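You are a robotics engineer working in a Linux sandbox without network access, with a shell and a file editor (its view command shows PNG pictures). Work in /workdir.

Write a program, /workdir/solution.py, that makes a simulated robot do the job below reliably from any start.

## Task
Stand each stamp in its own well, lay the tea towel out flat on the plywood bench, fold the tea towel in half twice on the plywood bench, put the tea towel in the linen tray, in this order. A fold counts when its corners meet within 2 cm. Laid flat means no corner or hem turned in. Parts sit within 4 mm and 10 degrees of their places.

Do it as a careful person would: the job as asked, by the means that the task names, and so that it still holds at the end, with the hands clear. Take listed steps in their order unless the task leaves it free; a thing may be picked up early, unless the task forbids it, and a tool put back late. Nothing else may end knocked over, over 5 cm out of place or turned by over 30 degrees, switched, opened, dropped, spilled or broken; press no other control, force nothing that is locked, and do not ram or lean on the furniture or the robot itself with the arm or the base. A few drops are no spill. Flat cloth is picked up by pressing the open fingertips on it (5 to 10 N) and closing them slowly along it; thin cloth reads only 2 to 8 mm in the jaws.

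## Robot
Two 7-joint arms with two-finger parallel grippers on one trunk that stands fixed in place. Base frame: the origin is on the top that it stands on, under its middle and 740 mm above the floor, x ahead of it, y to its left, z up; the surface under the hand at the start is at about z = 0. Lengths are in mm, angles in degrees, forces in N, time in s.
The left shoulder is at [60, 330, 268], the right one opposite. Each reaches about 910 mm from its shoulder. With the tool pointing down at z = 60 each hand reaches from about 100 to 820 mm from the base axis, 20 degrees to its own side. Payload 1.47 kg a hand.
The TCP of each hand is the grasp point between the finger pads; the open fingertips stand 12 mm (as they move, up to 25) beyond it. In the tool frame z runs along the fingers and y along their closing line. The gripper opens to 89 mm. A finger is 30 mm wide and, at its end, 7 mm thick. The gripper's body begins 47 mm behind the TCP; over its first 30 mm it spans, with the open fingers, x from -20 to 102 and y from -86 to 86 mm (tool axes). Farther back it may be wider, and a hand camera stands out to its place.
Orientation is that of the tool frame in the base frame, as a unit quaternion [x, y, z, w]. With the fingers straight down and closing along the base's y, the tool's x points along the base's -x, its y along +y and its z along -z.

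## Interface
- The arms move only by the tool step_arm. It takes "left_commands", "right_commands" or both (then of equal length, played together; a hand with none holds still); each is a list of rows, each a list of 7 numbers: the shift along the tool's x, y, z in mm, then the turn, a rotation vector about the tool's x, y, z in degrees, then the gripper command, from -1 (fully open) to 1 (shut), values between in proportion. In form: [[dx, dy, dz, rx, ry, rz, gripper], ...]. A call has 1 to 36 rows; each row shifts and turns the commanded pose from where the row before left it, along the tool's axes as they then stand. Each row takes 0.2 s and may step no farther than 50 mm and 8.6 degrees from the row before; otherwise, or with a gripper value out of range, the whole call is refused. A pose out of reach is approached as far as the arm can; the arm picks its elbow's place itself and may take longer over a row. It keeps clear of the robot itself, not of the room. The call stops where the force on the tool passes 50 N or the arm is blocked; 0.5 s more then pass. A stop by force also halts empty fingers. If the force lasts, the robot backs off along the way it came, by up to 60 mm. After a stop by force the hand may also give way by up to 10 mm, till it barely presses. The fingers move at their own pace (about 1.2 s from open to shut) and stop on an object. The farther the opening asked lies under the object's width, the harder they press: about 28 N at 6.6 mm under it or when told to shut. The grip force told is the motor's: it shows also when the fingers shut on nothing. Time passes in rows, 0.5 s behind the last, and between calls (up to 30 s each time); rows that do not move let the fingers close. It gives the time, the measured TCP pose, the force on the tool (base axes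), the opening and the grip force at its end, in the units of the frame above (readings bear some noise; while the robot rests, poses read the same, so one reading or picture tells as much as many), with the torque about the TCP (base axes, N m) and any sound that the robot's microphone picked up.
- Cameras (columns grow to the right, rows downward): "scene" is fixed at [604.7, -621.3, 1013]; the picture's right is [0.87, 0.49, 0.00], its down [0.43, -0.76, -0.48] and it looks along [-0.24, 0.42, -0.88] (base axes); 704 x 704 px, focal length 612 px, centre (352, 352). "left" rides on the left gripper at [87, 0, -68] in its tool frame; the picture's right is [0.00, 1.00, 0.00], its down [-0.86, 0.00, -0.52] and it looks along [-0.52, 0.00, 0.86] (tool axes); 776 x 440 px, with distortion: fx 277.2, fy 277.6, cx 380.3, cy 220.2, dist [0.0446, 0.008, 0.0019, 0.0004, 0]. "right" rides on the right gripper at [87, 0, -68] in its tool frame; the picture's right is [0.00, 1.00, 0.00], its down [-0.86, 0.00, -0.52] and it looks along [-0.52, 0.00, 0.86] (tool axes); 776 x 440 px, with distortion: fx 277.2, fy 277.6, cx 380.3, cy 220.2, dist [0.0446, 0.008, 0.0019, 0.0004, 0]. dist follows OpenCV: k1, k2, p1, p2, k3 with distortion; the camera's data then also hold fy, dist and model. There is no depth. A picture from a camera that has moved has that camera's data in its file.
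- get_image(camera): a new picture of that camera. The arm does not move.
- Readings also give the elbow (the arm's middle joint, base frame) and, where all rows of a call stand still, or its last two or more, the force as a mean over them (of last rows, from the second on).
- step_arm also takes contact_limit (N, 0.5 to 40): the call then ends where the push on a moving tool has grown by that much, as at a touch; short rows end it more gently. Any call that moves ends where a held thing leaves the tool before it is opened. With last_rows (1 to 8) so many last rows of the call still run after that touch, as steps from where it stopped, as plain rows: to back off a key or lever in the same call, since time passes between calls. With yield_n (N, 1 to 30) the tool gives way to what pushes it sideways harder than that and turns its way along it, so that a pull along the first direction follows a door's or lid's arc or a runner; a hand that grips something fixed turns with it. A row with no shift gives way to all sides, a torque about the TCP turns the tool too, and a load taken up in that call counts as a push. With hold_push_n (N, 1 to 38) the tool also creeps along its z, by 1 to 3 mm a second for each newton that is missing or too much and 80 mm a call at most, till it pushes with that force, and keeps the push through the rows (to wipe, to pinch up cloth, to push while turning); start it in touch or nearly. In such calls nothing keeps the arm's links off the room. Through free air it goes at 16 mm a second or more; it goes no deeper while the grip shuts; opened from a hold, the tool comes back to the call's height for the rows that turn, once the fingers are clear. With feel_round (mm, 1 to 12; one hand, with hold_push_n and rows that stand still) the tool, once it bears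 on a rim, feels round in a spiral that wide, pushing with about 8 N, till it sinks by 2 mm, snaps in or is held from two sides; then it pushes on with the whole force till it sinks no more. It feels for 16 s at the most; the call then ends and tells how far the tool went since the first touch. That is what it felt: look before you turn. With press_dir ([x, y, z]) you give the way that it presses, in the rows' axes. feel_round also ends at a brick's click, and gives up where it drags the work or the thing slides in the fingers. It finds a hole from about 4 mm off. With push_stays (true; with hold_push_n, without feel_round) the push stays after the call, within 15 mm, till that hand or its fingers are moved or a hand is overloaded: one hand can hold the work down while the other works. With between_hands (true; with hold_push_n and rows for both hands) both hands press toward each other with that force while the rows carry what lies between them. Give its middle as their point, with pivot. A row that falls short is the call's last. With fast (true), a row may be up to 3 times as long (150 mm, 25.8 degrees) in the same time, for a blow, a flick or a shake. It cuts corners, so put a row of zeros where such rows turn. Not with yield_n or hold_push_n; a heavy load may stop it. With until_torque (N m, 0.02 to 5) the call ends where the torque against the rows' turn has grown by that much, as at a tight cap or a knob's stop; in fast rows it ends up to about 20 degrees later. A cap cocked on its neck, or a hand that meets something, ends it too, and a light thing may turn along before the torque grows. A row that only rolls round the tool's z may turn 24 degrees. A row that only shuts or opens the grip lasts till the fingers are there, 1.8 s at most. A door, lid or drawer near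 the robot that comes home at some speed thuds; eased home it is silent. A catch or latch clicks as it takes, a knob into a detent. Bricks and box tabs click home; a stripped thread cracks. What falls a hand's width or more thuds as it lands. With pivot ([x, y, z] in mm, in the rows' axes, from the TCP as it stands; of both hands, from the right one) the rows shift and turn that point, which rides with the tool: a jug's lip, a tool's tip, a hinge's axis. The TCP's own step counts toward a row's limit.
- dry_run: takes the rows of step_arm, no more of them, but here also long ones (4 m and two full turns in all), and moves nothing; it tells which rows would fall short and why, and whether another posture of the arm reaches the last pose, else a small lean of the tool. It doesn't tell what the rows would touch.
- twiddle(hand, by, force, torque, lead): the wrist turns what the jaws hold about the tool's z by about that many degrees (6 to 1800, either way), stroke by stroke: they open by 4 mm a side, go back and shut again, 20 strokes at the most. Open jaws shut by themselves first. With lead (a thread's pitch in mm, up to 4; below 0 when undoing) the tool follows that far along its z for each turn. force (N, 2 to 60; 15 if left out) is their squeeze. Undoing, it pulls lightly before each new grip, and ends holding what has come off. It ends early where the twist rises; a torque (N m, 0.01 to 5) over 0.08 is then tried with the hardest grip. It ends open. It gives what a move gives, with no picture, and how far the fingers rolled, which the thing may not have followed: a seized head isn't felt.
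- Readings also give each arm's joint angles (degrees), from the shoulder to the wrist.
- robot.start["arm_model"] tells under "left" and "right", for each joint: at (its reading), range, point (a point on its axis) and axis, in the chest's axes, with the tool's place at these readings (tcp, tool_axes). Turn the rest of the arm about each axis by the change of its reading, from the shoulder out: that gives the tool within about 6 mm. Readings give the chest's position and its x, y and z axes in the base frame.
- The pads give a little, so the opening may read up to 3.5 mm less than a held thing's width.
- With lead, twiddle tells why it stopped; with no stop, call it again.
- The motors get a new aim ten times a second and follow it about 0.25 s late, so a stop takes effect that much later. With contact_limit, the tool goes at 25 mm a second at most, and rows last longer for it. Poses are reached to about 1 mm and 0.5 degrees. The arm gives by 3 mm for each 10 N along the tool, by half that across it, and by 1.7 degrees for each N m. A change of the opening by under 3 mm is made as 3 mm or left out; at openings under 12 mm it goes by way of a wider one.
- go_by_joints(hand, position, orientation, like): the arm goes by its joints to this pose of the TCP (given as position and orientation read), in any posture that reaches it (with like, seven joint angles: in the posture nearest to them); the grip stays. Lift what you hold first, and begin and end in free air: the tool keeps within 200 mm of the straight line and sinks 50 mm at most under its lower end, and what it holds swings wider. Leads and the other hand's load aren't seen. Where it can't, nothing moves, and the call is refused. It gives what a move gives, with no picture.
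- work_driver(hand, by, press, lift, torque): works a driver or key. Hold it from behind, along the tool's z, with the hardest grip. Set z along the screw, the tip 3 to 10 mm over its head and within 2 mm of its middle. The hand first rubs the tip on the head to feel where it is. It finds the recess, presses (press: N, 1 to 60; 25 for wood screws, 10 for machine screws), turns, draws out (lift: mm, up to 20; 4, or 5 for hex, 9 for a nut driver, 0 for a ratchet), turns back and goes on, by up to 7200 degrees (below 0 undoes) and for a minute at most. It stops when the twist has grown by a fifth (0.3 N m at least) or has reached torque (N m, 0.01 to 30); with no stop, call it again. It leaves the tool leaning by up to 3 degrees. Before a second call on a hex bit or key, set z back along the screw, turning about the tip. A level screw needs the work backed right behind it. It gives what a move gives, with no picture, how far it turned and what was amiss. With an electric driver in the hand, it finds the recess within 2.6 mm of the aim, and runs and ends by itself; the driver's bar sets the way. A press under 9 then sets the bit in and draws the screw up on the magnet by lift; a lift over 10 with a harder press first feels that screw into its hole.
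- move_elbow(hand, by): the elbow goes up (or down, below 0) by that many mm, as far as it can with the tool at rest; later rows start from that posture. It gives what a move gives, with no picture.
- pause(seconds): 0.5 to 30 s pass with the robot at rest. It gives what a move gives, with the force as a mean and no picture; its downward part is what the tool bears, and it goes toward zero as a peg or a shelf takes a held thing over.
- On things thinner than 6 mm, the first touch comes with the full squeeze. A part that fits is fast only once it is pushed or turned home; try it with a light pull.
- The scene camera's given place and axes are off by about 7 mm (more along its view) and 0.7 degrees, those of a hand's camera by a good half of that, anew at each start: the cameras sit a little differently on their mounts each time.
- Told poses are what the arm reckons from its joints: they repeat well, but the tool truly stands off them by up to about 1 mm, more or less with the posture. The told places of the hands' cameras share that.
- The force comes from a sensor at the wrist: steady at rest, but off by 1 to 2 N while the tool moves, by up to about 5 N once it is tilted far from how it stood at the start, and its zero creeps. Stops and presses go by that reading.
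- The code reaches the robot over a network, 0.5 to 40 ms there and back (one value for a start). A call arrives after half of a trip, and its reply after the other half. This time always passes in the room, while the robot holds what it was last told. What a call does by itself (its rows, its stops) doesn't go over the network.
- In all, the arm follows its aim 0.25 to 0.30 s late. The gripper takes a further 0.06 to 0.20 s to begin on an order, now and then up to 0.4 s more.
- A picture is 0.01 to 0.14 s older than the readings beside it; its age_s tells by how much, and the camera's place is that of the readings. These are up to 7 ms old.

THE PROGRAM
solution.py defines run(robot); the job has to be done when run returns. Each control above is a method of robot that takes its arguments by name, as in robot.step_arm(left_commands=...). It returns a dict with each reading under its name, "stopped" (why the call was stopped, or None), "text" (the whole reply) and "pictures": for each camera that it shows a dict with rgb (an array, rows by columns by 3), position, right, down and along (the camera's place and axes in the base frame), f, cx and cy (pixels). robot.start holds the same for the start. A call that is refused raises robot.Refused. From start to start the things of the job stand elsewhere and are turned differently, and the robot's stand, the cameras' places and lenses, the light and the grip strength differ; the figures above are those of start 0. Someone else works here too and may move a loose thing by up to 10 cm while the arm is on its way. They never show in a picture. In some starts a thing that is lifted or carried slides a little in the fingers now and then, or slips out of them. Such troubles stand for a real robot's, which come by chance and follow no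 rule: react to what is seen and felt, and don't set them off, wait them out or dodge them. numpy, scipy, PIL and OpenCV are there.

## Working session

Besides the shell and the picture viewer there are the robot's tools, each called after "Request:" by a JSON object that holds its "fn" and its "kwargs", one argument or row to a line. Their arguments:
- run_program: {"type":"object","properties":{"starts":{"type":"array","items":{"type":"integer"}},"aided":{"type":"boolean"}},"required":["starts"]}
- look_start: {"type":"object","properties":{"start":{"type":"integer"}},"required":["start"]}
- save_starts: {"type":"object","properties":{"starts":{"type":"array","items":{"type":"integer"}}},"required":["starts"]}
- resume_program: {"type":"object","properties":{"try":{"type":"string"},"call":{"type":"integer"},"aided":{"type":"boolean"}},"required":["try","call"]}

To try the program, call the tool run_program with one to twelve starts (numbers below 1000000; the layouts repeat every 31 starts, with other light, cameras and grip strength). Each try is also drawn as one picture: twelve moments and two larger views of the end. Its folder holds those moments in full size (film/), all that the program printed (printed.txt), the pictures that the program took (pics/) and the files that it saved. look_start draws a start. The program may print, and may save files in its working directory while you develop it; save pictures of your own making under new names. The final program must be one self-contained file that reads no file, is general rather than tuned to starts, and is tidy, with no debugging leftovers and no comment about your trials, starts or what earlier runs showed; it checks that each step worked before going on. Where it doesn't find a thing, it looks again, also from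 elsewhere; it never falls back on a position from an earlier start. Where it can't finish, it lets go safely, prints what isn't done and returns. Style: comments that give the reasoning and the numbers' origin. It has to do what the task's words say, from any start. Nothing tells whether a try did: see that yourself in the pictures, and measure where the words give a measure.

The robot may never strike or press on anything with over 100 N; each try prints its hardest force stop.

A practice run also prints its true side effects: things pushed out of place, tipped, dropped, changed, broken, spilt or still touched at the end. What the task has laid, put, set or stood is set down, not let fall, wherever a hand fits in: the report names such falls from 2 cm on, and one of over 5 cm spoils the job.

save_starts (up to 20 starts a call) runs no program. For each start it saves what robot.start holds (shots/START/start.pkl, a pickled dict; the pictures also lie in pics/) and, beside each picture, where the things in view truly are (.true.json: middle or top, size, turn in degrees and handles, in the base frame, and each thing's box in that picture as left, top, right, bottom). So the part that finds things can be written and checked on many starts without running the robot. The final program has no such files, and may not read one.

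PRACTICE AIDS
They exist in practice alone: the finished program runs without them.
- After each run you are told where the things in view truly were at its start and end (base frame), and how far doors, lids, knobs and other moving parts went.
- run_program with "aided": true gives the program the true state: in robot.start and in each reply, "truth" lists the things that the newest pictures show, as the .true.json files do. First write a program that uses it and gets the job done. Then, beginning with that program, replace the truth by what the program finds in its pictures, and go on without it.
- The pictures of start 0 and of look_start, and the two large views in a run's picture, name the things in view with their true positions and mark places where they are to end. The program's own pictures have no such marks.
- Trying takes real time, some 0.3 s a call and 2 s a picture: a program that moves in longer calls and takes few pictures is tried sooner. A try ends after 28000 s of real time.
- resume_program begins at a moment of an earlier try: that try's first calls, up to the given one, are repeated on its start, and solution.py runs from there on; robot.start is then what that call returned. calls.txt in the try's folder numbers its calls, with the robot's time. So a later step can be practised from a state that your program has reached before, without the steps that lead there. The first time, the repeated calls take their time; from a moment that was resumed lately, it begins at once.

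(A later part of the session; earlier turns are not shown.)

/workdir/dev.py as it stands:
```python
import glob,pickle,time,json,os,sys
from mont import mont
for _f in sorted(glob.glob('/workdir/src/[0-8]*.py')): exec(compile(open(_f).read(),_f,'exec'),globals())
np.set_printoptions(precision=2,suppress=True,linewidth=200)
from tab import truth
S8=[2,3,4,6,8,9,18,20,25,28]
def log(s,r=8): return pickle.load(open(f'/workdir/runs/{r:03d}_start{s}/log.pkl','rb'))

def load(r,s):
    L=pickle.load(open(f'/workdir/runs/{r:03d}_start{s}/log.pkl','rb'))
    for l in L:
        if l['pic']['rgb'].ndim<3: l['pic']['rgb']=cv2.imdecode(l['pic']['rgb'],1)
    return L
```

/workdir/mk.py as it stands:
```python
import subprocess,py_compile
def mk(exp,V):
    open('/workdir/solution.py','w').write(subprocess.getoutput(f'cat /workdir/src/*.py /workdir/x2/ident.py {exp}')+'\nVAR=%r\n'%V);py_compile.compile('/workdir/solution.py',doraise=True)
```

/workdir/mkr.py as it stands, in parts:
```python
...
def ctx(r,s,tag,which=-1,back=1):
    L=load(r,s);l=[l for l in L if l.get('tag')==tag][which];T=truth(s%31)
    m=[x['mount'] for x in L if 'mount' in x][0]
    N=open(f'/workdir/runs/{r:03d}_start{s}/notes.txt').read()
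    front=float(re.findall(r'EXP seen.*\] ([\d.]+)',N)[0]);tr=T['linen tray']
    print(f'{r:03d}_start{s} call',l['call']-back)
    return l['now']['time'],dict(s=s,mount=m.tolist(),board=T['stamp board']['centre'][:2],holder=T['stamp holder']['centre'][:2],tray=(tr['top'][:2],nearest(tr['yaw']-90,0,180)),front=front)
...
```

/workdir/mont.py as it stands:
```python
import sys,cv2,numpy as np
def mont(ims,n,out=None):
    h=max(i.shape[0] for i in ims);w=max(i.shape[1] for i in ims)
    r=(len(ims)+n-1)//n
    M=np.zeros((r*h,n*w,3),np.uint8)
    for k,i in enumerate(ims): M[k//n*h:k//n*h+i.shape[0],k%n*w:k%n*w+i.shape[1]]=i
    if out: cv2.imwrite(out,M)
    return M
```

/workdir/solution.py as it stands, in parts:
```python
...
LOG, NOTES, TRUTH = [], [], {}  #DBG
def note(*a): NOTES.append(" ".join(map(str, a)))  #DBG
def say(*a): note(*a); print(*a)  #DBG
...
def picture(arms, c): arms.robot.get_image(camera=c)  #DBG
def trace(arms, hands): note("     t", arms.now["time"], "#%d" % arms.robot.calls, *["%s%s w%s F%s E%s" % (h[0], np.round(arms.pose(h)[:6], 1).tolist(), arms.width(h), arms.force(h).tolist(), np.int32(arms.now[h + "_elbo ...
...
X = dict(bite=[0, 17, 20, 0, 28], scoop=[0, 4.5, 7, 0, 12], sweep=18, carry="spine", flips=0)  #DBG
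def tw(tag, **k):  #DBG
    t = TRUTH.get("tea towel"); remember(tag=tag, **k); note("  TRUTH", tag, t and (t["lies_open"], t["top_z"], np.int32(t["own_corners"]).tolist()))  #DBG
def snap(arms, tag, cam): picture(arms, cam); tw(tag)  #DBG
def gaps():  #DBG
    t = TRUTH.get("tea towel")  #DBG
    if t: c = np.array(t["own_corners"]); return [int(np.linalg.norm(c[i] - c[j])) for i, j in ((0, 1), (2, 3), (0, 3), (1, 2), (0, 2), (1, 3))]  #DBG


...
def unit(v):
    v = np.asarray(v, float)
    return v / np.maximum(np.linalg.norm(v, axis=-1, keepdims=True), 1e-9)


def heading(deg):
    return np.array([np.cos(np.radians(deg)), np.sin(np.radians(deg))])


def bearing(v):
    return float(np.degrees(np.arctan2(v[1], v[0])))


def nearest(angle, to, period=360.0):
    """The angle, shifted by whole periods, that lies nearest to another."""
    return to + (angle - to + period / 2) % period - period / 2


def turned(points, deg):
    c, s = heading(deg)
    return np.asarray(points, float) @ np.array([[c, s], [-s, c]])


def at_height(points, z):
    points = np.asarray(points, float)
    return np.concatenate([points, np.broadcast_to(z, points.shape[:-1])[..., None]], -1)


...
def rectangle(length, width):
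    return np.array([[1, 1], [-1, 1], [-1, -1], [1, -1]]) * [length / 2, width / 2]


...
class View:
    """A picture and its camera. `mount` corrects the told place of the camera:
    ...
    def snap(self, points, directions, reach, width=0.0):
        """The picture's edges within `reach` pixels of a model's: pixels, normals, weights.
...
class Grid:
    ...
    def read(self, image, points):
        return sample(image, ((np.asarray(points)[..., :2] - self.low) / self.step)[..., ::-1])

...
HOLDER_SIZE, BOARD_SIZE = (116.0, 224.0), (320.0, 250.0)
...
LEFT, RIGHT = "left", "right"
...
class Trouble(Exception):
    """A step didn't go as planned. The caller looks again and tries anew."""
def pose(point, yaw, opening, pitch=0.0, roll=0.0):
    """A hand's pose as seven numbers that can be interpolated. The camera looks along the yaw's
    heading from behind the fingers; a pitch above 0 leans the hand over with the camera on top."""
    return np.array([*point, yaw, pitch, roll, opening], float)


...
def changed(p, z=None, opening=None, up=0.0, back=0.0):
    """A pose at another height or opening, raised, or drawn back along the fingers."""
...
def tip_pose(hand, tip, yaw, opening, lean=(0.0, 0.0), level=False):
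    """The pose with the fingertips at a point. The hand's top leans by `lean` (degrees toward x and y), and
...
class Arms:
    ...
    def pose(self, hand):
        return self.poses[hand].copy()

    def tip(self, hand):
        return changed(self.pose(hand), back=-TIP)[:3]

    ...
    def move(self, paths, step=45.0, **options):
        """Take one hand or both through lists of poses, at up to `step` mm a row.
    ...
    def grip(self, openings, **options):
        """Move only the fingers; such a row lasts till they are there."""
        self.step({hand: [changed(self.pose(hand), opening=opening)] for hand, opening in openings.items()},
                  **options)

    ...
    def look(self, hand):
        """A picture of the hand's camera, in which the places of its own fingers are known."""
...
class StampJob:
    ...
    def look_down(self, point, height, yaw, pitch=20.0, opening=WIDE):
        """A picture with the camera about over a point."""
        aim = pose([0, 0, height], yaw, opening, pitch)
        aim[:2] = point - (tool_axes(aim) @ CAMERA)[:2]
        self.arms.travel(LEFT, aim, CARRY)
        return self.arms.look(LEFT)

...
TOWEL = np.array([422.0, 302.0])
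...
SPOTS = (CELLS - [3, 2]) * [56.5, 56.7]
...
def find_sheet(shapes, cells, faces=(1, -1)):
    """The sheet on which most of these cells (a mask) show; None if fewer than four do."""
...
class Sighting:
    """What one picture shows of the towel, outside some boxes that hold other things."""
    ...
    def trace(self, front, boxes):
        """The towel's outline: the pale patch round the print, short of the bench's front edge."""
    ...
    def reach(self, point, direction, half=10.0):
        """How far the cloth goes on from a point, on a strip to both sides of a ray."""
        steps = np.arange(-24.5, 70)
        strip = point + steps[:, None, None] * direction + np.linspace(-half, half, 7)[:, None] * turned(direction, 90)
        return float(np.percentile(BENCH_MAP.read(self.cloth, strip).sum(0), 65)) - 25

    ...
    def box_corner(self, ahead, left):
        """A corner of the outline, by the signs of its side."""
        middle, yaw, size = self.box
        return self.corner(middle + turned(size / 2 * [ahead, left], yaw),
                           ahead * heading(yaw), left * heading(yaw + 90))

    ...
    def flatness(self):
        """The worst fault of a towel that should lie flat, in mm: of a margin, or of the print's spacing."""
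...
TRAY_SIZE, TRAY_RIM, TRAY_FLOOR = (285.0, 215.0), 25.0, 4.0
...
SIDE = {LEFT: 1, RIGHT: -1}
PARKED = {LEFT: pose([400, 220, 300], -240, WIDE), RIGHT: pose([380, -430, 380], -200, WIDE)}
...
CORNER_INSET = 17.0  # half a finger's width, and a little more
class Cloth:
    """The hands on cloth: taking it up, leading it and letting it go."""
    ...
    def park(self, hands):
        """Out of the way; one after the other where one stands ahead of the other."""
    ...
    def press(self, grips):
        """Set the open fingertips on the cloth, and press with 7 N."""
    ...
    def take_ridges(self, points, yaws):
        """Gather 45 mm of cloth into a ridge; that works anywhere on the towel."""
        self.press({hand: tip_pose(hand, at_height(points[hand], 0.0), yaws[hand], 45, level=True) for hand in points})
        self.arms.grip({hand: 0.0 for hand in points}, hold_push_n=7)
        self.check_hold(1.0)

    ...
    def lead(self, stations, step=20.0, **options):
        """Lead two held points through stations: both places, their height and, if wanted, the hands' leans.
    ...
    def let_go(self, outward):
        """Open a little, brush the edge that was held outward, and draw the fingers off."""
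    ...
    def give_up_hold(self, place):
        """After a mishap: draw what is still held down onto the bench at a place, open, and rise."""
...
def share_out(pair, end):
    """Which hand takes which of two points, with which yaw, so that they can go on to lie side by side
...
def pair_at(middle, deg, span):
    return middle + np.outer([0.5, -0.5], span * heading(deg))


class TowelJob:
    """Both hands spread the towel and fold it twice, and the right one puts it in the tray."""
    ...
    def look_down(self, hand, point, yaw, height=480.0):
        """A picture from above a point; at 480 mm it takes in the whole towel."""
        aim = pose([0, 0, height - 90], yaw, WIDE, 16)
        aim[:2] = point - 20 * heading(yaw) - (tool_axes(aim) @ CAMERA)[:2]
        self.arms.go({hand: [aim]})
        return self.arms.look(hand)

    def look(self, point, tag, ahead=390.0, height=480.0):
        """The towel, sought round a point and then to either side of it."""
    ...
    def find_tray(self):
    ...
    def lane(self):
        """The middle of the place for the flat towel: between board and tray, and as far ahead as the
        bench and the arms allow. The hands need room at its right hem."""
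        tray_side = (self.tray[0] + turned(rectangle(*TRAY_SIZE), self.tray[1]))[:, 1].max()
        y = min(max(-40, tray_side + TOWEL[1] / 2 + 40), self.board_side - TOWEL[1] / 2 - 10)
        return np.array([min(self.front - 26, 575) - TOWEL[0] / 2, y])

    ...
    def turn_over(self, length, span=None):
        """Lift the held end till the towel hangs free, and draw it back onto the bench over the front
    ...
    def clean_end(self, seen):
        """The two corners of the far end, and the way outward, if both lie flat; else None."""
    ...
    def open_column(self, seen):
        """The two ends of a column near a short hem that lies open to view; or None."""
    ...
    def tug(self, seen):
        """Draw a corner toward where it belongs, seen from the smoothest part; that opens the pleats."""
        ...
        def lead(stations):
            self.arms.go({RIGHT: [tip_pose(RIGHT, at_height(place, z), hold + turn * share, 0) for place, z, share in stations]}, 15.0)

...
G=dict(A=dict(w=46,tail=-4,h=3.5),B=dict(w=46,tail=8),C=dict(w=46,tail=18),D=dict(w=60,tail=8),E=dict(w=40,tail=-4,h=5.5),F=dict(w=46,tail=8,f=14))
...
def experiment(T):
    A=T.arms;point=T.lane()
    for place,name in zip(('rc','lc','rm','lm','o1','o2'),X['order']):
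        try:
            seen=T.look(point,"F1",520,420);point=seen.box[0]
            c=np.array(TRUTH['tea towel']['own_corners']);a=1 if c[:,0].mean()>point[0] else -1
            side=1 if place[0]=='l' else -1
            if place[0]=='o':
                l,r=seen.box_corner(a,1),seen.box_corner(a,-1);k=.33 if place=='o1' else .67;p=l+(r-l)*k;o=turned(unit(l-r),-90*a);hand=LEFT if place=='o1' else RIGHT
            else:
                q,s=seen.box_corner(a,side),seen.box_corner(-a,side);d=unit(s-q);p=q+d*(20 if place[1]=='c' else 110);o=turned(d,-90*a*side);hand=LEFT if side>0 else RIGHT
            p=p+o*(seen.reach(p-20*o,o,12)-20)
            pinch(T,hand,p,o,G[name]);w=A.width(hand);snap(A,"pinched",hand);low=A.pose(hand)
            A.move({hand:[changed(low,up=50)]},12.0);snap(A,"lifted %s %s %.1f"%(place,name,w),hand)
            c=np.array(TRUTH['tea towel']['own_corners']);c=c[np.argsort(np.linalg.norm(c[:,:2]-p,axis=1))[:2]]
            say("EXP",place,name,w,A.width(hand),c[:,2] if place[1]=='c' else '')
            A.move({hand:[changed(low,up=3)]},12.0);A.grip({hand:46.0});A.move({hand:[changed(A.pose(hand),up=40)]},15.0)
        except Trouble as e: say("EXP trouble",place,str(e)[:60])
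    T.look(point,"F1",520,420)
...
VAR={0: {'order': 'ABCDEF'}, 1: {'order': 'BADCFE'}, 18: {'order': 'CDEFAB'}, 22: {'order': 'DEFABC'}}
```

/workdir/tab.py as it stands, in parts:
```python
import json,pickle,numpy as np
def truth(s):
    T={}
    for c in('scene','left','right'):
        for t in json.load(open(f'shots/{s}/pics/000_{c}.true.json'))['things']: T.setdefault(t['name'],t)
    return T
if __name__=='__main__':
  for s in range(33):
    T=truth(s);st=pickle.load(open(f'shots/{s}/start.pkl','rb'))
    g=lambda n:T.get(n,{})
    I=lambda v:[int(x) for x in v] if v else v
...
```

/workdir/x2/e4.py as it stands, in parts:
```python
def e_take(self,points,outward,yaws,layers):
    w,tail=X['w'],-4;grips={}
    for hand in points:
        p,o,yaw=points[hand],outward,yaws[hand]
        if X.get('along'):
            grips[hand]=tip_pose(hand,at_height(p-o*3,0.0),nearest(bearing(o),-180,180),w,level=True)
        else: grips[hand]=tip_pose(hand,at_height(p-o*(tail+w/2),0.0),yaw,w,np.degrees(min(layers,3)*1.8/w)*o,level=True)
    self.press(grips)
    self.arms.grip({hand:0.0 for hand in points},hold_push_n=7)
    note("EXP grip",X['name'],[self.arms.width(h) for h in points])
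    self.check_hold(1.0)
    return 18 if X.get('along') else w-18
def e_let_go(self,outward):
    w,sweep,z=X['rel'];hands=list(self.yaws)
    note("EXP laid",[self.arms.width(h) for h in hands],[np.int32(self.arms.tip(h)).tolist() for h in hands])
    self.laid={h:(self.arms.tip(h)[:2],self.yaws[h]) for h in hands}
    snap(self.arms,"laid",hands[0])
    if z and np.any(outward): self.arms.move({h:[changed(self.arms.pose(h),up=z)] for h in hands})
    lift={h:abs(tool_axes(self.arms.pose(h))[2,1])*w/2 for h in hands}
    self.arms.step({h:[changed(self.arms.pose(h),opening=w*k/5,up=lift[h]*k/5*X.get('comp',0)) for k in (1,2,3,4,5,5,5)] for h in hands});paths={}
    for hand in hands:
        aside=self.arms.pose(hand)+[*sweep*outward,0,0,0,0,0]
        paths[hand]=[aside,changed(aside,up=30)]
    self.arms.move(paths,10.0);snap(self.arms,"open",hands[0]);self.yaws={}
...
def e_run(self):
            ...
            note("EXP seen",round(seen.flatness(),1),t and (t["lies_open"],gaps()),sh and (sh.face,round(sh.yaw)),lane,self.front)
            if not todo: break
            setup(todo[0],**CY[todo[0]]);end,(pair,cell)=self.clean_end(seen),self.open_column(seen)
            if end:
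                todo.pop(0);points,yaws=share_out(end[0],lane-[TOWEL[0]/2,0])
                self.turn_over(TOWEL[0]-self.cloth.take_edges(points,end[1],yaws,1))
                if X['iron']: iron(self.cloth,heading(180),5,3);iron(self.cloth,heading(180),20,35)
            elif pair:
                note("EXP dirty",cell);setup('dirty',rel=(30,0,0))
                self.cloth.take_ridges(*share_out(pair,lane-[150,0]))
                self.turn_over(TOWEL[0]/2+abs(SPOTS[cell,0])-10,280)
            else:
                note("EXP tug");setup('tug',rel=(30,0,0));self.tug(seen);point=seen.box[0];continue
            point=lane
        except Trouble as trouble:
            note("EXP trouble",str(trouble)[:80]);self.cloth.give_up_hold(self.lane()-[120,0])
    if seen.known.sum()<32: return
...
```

```bash
cd /workdir; cat > x2/e5.py <<'E'
def e_take(self,points,outward,yaws,w,thick,tail=-4):
    self.press({h:tip_pose(h,at_height(points[h]-outward*(tail+w/2),0.0),yaws[h],w,np.degrees(thick/w)*outward,level=True) for h in points})
    self.arms.grip({hand:0.0 for hand in points},hold_push_n=7)
    note("EXP grip",X['name'],[self.arms.width(h) for h in points])
    self.check_hold(1.0)
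def e_ridges(self,points,yaws,w=45,f=7):
    self.press({h:tip_pose(h,at_height(points[h],0.0),yaws[h],w,level=True) for h in points})
    self.arms.grip({hand:0.0 for hand in points},hold_push_n=f)
    note("EXP grip",X['name'],[self.arms.width(h) for h in points])
    self.check_hold(1.0)
def both(A,tag,hands):
    for h in hands: picture(A,h);tw(tag,mount=A.mount[h])
def e_let_go(self,outward):
    w,sweep,z=X['rel'];hands=list(self.yaws)
    note("EXP laid",[self.arms.width(h) for h in hands],[np.int32(self.arms.tip(h)).tolist() for h in hands])
    both(self.arms,"laid",hands[:X.get('pics',1)])
    self.arms.step({h:[changed(self.arms.pose(h),opening=w*k/3) for k in (1,2,3,3,3)] for h in hands});paths={}
    for hand in hands:
        p=self.arms.pose(hand);aside=p+[*sweep*outward,z,0,0,0,0]
        paths[hand]=[p+[*sweep*outward*.2,z,0,0,0,0],aside,changed(aside,up=30)]
    self.arms.move(paths,10.0);both(self.arms,"open",hands[:X.get('pics',1)]);self.yaws={}
def check_hold(self,least):
    snap(self.arms,"pinched",list(self.yaws)[-1])
    if min(self.arms.width(h) for h in self.yaws)<least: raise Trouble("no hold")
Cloth.take_ridges=e_ridges;Cloth.let_go=e_let_go;Cloth.check_hold=check_hold
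def setup(name,**k):
    global CORNER_INSET
    X.update(dict(rel=(26,22,0),pics=1),name=name);X.update(k);CORNER_INSET=X.get('inset',17)
def fold_far(self,seen,w,bite):
    C=self.cloth
    far,near=(np.array([seen.box_corner(a,l) for l in (1,-1)]) for a in (1,-1))
    bar=bearing(far[0]-far[1]);inward=np.outer([-1,1],heading(bar))*CORNER_INSET
    e_take(C,dict(zip(SIDE,far+inward)),heading(bar-90),{LEFT:nearest(bar,-270),RIGHT:nearest(bar,-270)},w,1.8)
    along=heading(bar-90);drag=along*max(250-near[:,0].mean(),0)
    C.lead([(C.tips()+drag*share,8) for share in (0,1)],14.0);snap(self.arms,"dragged",LEFT)
    starts=C.tips();span=np.linalg.norm(starts[0]-starts[1]);near=near+drag;back=np.zeros((2,2))
    def aim():
        c=np.array(TRUTH['tea towel']['own_corners']);c=c[c[:,2]<28,:2];n=np.array([c[np.linalg.norm(c-p,axis=1).argmin()] for p in near])
        b=bearing(n[0]-n[1]);return pair_at(n.mean(0)+heading(b-90)*bite,b,span)
    def go(T,way):
        top=np.linalg.norm(T-starts,axis=1).mean()/2
        C.lead([(starts+(T-starts)*s,6+top*z) for s,z in way],15.0)
    go(aim(),((0.02,0.1),(0.2,0.45),(0.4,0.85),(0.5,X['apex'])));both(self.arms,"apex",[LEFT])
    go(aim(),((0.6,0.93),(0.75,0.78),(0.88,0.5),(0.93,0.3)) if X['round'] else ((0.6,0.85),(0.8,0.47),(0.9,0.27)));both(self.arms,"near",[LEFT,RIGHT])
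    T=aim();note("EXP aim",T.tolist());go(T,((0.98,0.1),(1,0)))
    C.let_go(unit((T-starts).mean(0)))
def fold_mid(self,seen,w,f,land):
    C,A=self.cloth,self.arms
    far,near=(np.array([seen.box_corner(a,l) for l in (1,-1)]) for a in (1,-1))
    a,b=far.mean(0),near.mean(0);along=unit(a-b);half=np.linalg.norm(near[0]-near[1])/2;d=bearing(along)
    note("EXP mid",far.tolist(),near.tolist())
    e_ridges(C,{LEFT:a-26*along,RIGHT:b+26*along},{LEFT:nearest(d+180,-180),RIGHT:nearest(d,0)},w,f)
    tips=C.tips();span=np.linalg.norm(tips[0]-tips[1]);hang=half-w/2
    C.lead([(tips,20),(tips,50)],10.0);both(A,"raised",[RIGHT])
    side=(self.tray[0]+turned(rectangle(*TRAY_SIZE),self.tray[1]))[:,1].max();y=max(side+75,-170)
    x=np.clip(self.tray[0][0]-(y-self.tray[0][1])*np.tan(np.radians(self.tray[1]))*.8,340,self.front-170);end=np.array([x,y])
    entry=self.tray[0]+130*heading(self.tray[1]+90);yaw=np.clip(bearing(end-self.tray[0])-90,-18,18);n=heading(yaw+90)
    C.lead([(tips,hang*.7),(tips,hang+20),(pair_at(end+n*(hang+land[0]),yaw,span),hang+20)],14.0);snap(A,"hang","scene")
    C.lead([(pair_at(end+n*back,yaw,span),z) for back,z in ((hang+land[0]-15,hang+5),(hang-10,hang-land[1]),(hang*.35,38),(12,16),(0,10))],12.0)
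    C.let_go(-n)
def drag_in(self,seen,w,high):
    C,A=self.cloth,self.arms
    middle,yaw,size=seen.box;o=heading(yaw-90);depth=size[1]
    edge=middle+o*(seen.reach(middle+o*(depth/2-20),o,20)+depth/2-20);hold=nearest(yaw+180,-150)
    e_take(C,{RIGHT:edge},o,{RIGHT:hold},w,5.4,-5)
    o1=heading(self.tray[1]-90);arm=100;p0=A.tip(RIGHT)[:2]-arm*o;p1=self.tray[0]+o1*(64-arm);L=np.linalg.norm(p1-p0)
    t=np.linspace(0,1,25)[:,None];m0,m1=o*L*.8,o1*L*1.3
    P=(2*t**3-3*t**2+1)*p0+(t**3-2*t**2+t)*m0+(3*t**2-2*t**3)*p1+(t**3-t**2)*m1
    D=unit((6*t**2-6*t)*(p0-p1)+(3*t**2-4*t+1)*m0+(3*t**2-2*t)*m1);G=P+arm*D
    s=(G-self.tray[0])@o1
    z=np.interp(s,[-215,-150,-75,20,64],[14,high,high,26,14]);z[0]=14
    path=[tip_pose(RIGHT,at_height(g,k),hold+nearest(bearing(d)-bearing(o),0),0) for g,k,d in zip(G,z,D)]
    i=int(np.argmax(s>-50));A.go({RIGHT:path[:i]},16.0);snap(A,"hang","scene");A.go({RIGHT:path[i:]},16.0)
    C.let_go(np.zeros(2))
def e_run(self):
    self.find_tray();point=np.array([400.0,-80.0])
    for n in range(7):
        try:
            seen=self.look(point,"S");lane,t=self.lane(),TRUTH.get("tea towel");sh=find_sheet(seen.shapes,np.ones(35,bool))
            note("EXP seen",round(seen.flatness(),1),t and (t["lies_open"],gaps()),sh and (sh.face,round(sh.yaw)),lane,self.front)
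            if seen.flatness()<14 or t['lies_open']>.985: break
            setup('clean',inset=25);end,(pair,cell)=self.clean_end(seen),self.open_column(seen)
            if end:
                points,yaws=share_out(end[0],lane-[TOWEL[0]/2,0]);e_take(self.cloth,points,end[1],yaws,38,1.8)
                self.turn_over(TOWEL[0]-20)
            elif pair:
                note("EXP dirty",cell);setup('dirty',rel=(30,0,0))
                self.cloth.take_ridges(*share_out(pair,lane-[150,0]))
                self.turn_over(TOWEL[0]/2+abs(SPOTS[cell,0])-10,280)
            else:
                note("EXP tug");setup('tug',rel=(30,0,0));self.tug(seen);point=seen.box[0];continue
            point=lane
        except Trouble as trouble:
            note("EXP trouble",str(trouble)[:80]);self.cloth.give_up_hold(self.lane()-[120,0])
    if seen.known.sum()<32: return
    try:
        ins,w,bite,rel=X['f1'];setup('F1',inset=ins,rel=rel,pics=2);fold_far(self,seen,w,bite)
        seen=self.look(self.lane(),"F1",440,420);say("EXP F1",np.int32(seen.box[2]),gaps()[:2])
        w,f,land,rel=X['f2'];setup('F2',rel=rel);fold_mid(self,seen,w,f,land)
        seen=self.look(self.cloth.arms.tip(LEFT)[:2]+[0,70],"F2",450,380);say("EXP F2",np.int32(seen.box[2]),gaps())
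        setup('T',rel=(30,0,0));drag_in(self,seen,*X['t'])
        self.cloth.park([LEFT,RIGHT]);self.look_down(RIGHT,self.tray[0],-90);tw("T",top=self.tray[0]);say("EXP T",gaps())
    except Trouble as trouble:
        say("EXP trouble",str(trouble)[:80]);snap(self.arms,"trouble","scene");self.cloth.give_up_hold(self.lane())
TowelJob.run=e_run
E
python - <<'E'
from mk import mk
L=[0,1,5,18,22,26,30,16,15,7,17,23];V={}
for i,s in enumerate(L):
    V[s]=dict(f1=[(17,38,22,(30,45,5)),(25,46,36,(30,55,6)),(25,38,22,(30,40,0)),(17,46,36,(30,55,2))][i%4],apex=[.96,1.0][i//4%2],round=int(i%3!=2),
      f2=([60,52,68][i%3],7,[(60,30),(30,25)][i//3%2],[(30,0,0),(30,25,0)][i%2]),t=([48,56][i//2%2],[48,64][i//6]))
mk('x2/e5.py',V)
E
cat > fake.py <<'E'
# fake.py: run the experiment's later phases against a kinematic dummy, to catch plain errors
import sys,types,numpy as np
src=open('/workdir/solution.py').read();G={};exec(compile(src,'solution.py','exec'),G)
from dev import load,truth
globals().update({k:v for k,v in G.items() if k[0]!='_' and k!='load'})
class A(G['Arms']):
    def __init__(s):
        s.poses={h:PARKED[h].copy() for h in PARKED};s.mount={h:np.zeros(6) for h in PARKED};s.now={'stopped':None};s.rowsn=0
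        s.robot=types.SimpleNamespace(get_image=lambda camera:LOG.append({}))
    def width(s,h): return 4.0
    def step(s,paths,**o):
        for h,p in paths.items(): s.poses[h]=np.array(p[-1]);s.rowsn+=len(p)
        if '-v' in sys.argv: print(*[(h[0],np.int32(s.tip(h)).tolist(),np.int32(s.poses[h][3:]).tolist()) for h in paths])
    def raise_elbow(s,h): pass
E
cat > f1.py <<'E'
from fake import *
a=A();T=TowelJob(a,[(np.array([406,305.]),0.0,BOARD_SIZE),(np.array([336,305.]),0.0,HOLDER_SIZE)]);T.tray=(np.array([386,-426.]),21,TRAY_SIZE);T.front=603
L=load(16,0);X.update(VAR[0]);LOG.append({})
def seen(tag):
    l=[l for l in L if l.get('tag')==tag][-1];TRUTH.update(l['truth']);return Sighting(View(l['pic'],l['mount']),T.boxes).trace(603,T.boxes+[T.tray])
G['setup']('F1',inset=17,rel=(30,45,5));fold_far(T,seen('S'),38,22);print()
fold_mid(T,seen('F1'),60,7,(60,30));print()
drag_in(T,seen('F2'),48,50)
E
python f1.py -v
```

```text
('r', [538, -215, 30], [-272, 0, 2, 38])
('l', [549, 64, 30], [-272, 0, 2, 38])
('l', [549, 64, 2], [-272, 0, 2, 38]) ('r', [538, -215, 2], [-272, 0, 2, 38])
('l', [549, 64, 2], [-272, 0, 2, 38]) ('r', [538, -215, 2], [-272, 0, 2, 38])
('l', [549, 64, 2], [-272, 0, 2, 0]) ('r', [538, -215, 2], [-272, 0, 2, 0])
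('l', [674, 59, 8], [-272, 0, 0, 0]) ('r', [663, -219, 8], [-272, 0, 0, 0])
('l', [415, 80, 253], [-271, 0, 0, 0]) ('r', [407, -199, 253], [-271, 0, 0, 0])
('l', [193, 98, 83], [-271, 0, 1, 0]) ('r', [188, -181, 83], [-270, 0, 20, 0])
('l', [156, 101, 6], [-270, 0, 0, 0]) ('r', [152, -178, 6], [-270, 0, 21, 0])
('l', [156, 101, 6], [-270, 0, 0, 30]) ('r', [152, -178, 6], [-270, 0, 21, 30])
('l', [111, 104, 40], [-270, 0, 0, 30]) ('r', [107, -175, 41], [-270, 0, 21, 30])

('l', [400, 220, 275], [-240, 0, 0, 89]) ('r', [380, -430, 355], [-200, 0, 0, 89])
('r', [278, -53, 30], [2, 0, 0, 60])
('l', [443, -47, 30], [-177, 0, 0, 60])
('l', [443, -47, 1], [-177, 0, 0, 60]) ('r', [278, -53, 1], [2, 0, 0, 60])
('l', [443, -47, 1], [-177, 0, 0, 60]) ('r', [278, -53, 1], [2, 0, 0, 60])
('l', [443, -47, 1], [-177, 0, 0, 0]) ('r', [278, -53, 1], [2, 0, 0, 0])
('l', [443, -47, 50], [-177, 0, 0, 0]) ('r', [278, -53, 50], [2, 0, 0, 0])
('l', [388, 29, 147], [-169, 0, 0, 0]) ('r', [225, 0, 147], [10, 0, 0, 0])
('l', [421, -155, 10], [-169, 0, 0, 0]) ('r', [258, -184, 10], [10, 0, 0, 0])
('l', [421, -155, 10], [-169, 0, 0, 30]) ('r', [258, -184, 10], [10, 0, 0, 30])
('l', [429, -199, 45], [-169, 0, 0, 30]) ('r', [266, -228, 45], [10, 0, 0, 30])

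('l', [400, 220, 275], [-240, 0, 0, 89])
('r', [387, -16, 29], [-172, 0, -6, 48])
('r', [387, -16, 1], [-172, 0, -6, 48])
('r', [387, -16, 1], [-172, 0, -6, 48])
('r', [387, -16, 1], [-172, 0, -6, 0])
('r', [344, -333, 50], [-179, 0, 0, 0])
('r', [355, -376, 45], [-174, 0, 0, 0])
('r', [408, -485, 14], [-158, 0, 0, 0])
('r', [408, -485, 14], [-158, 0, 0, 30])
('r', [408, -485, 49], [-158, 0, 0, 30])
```

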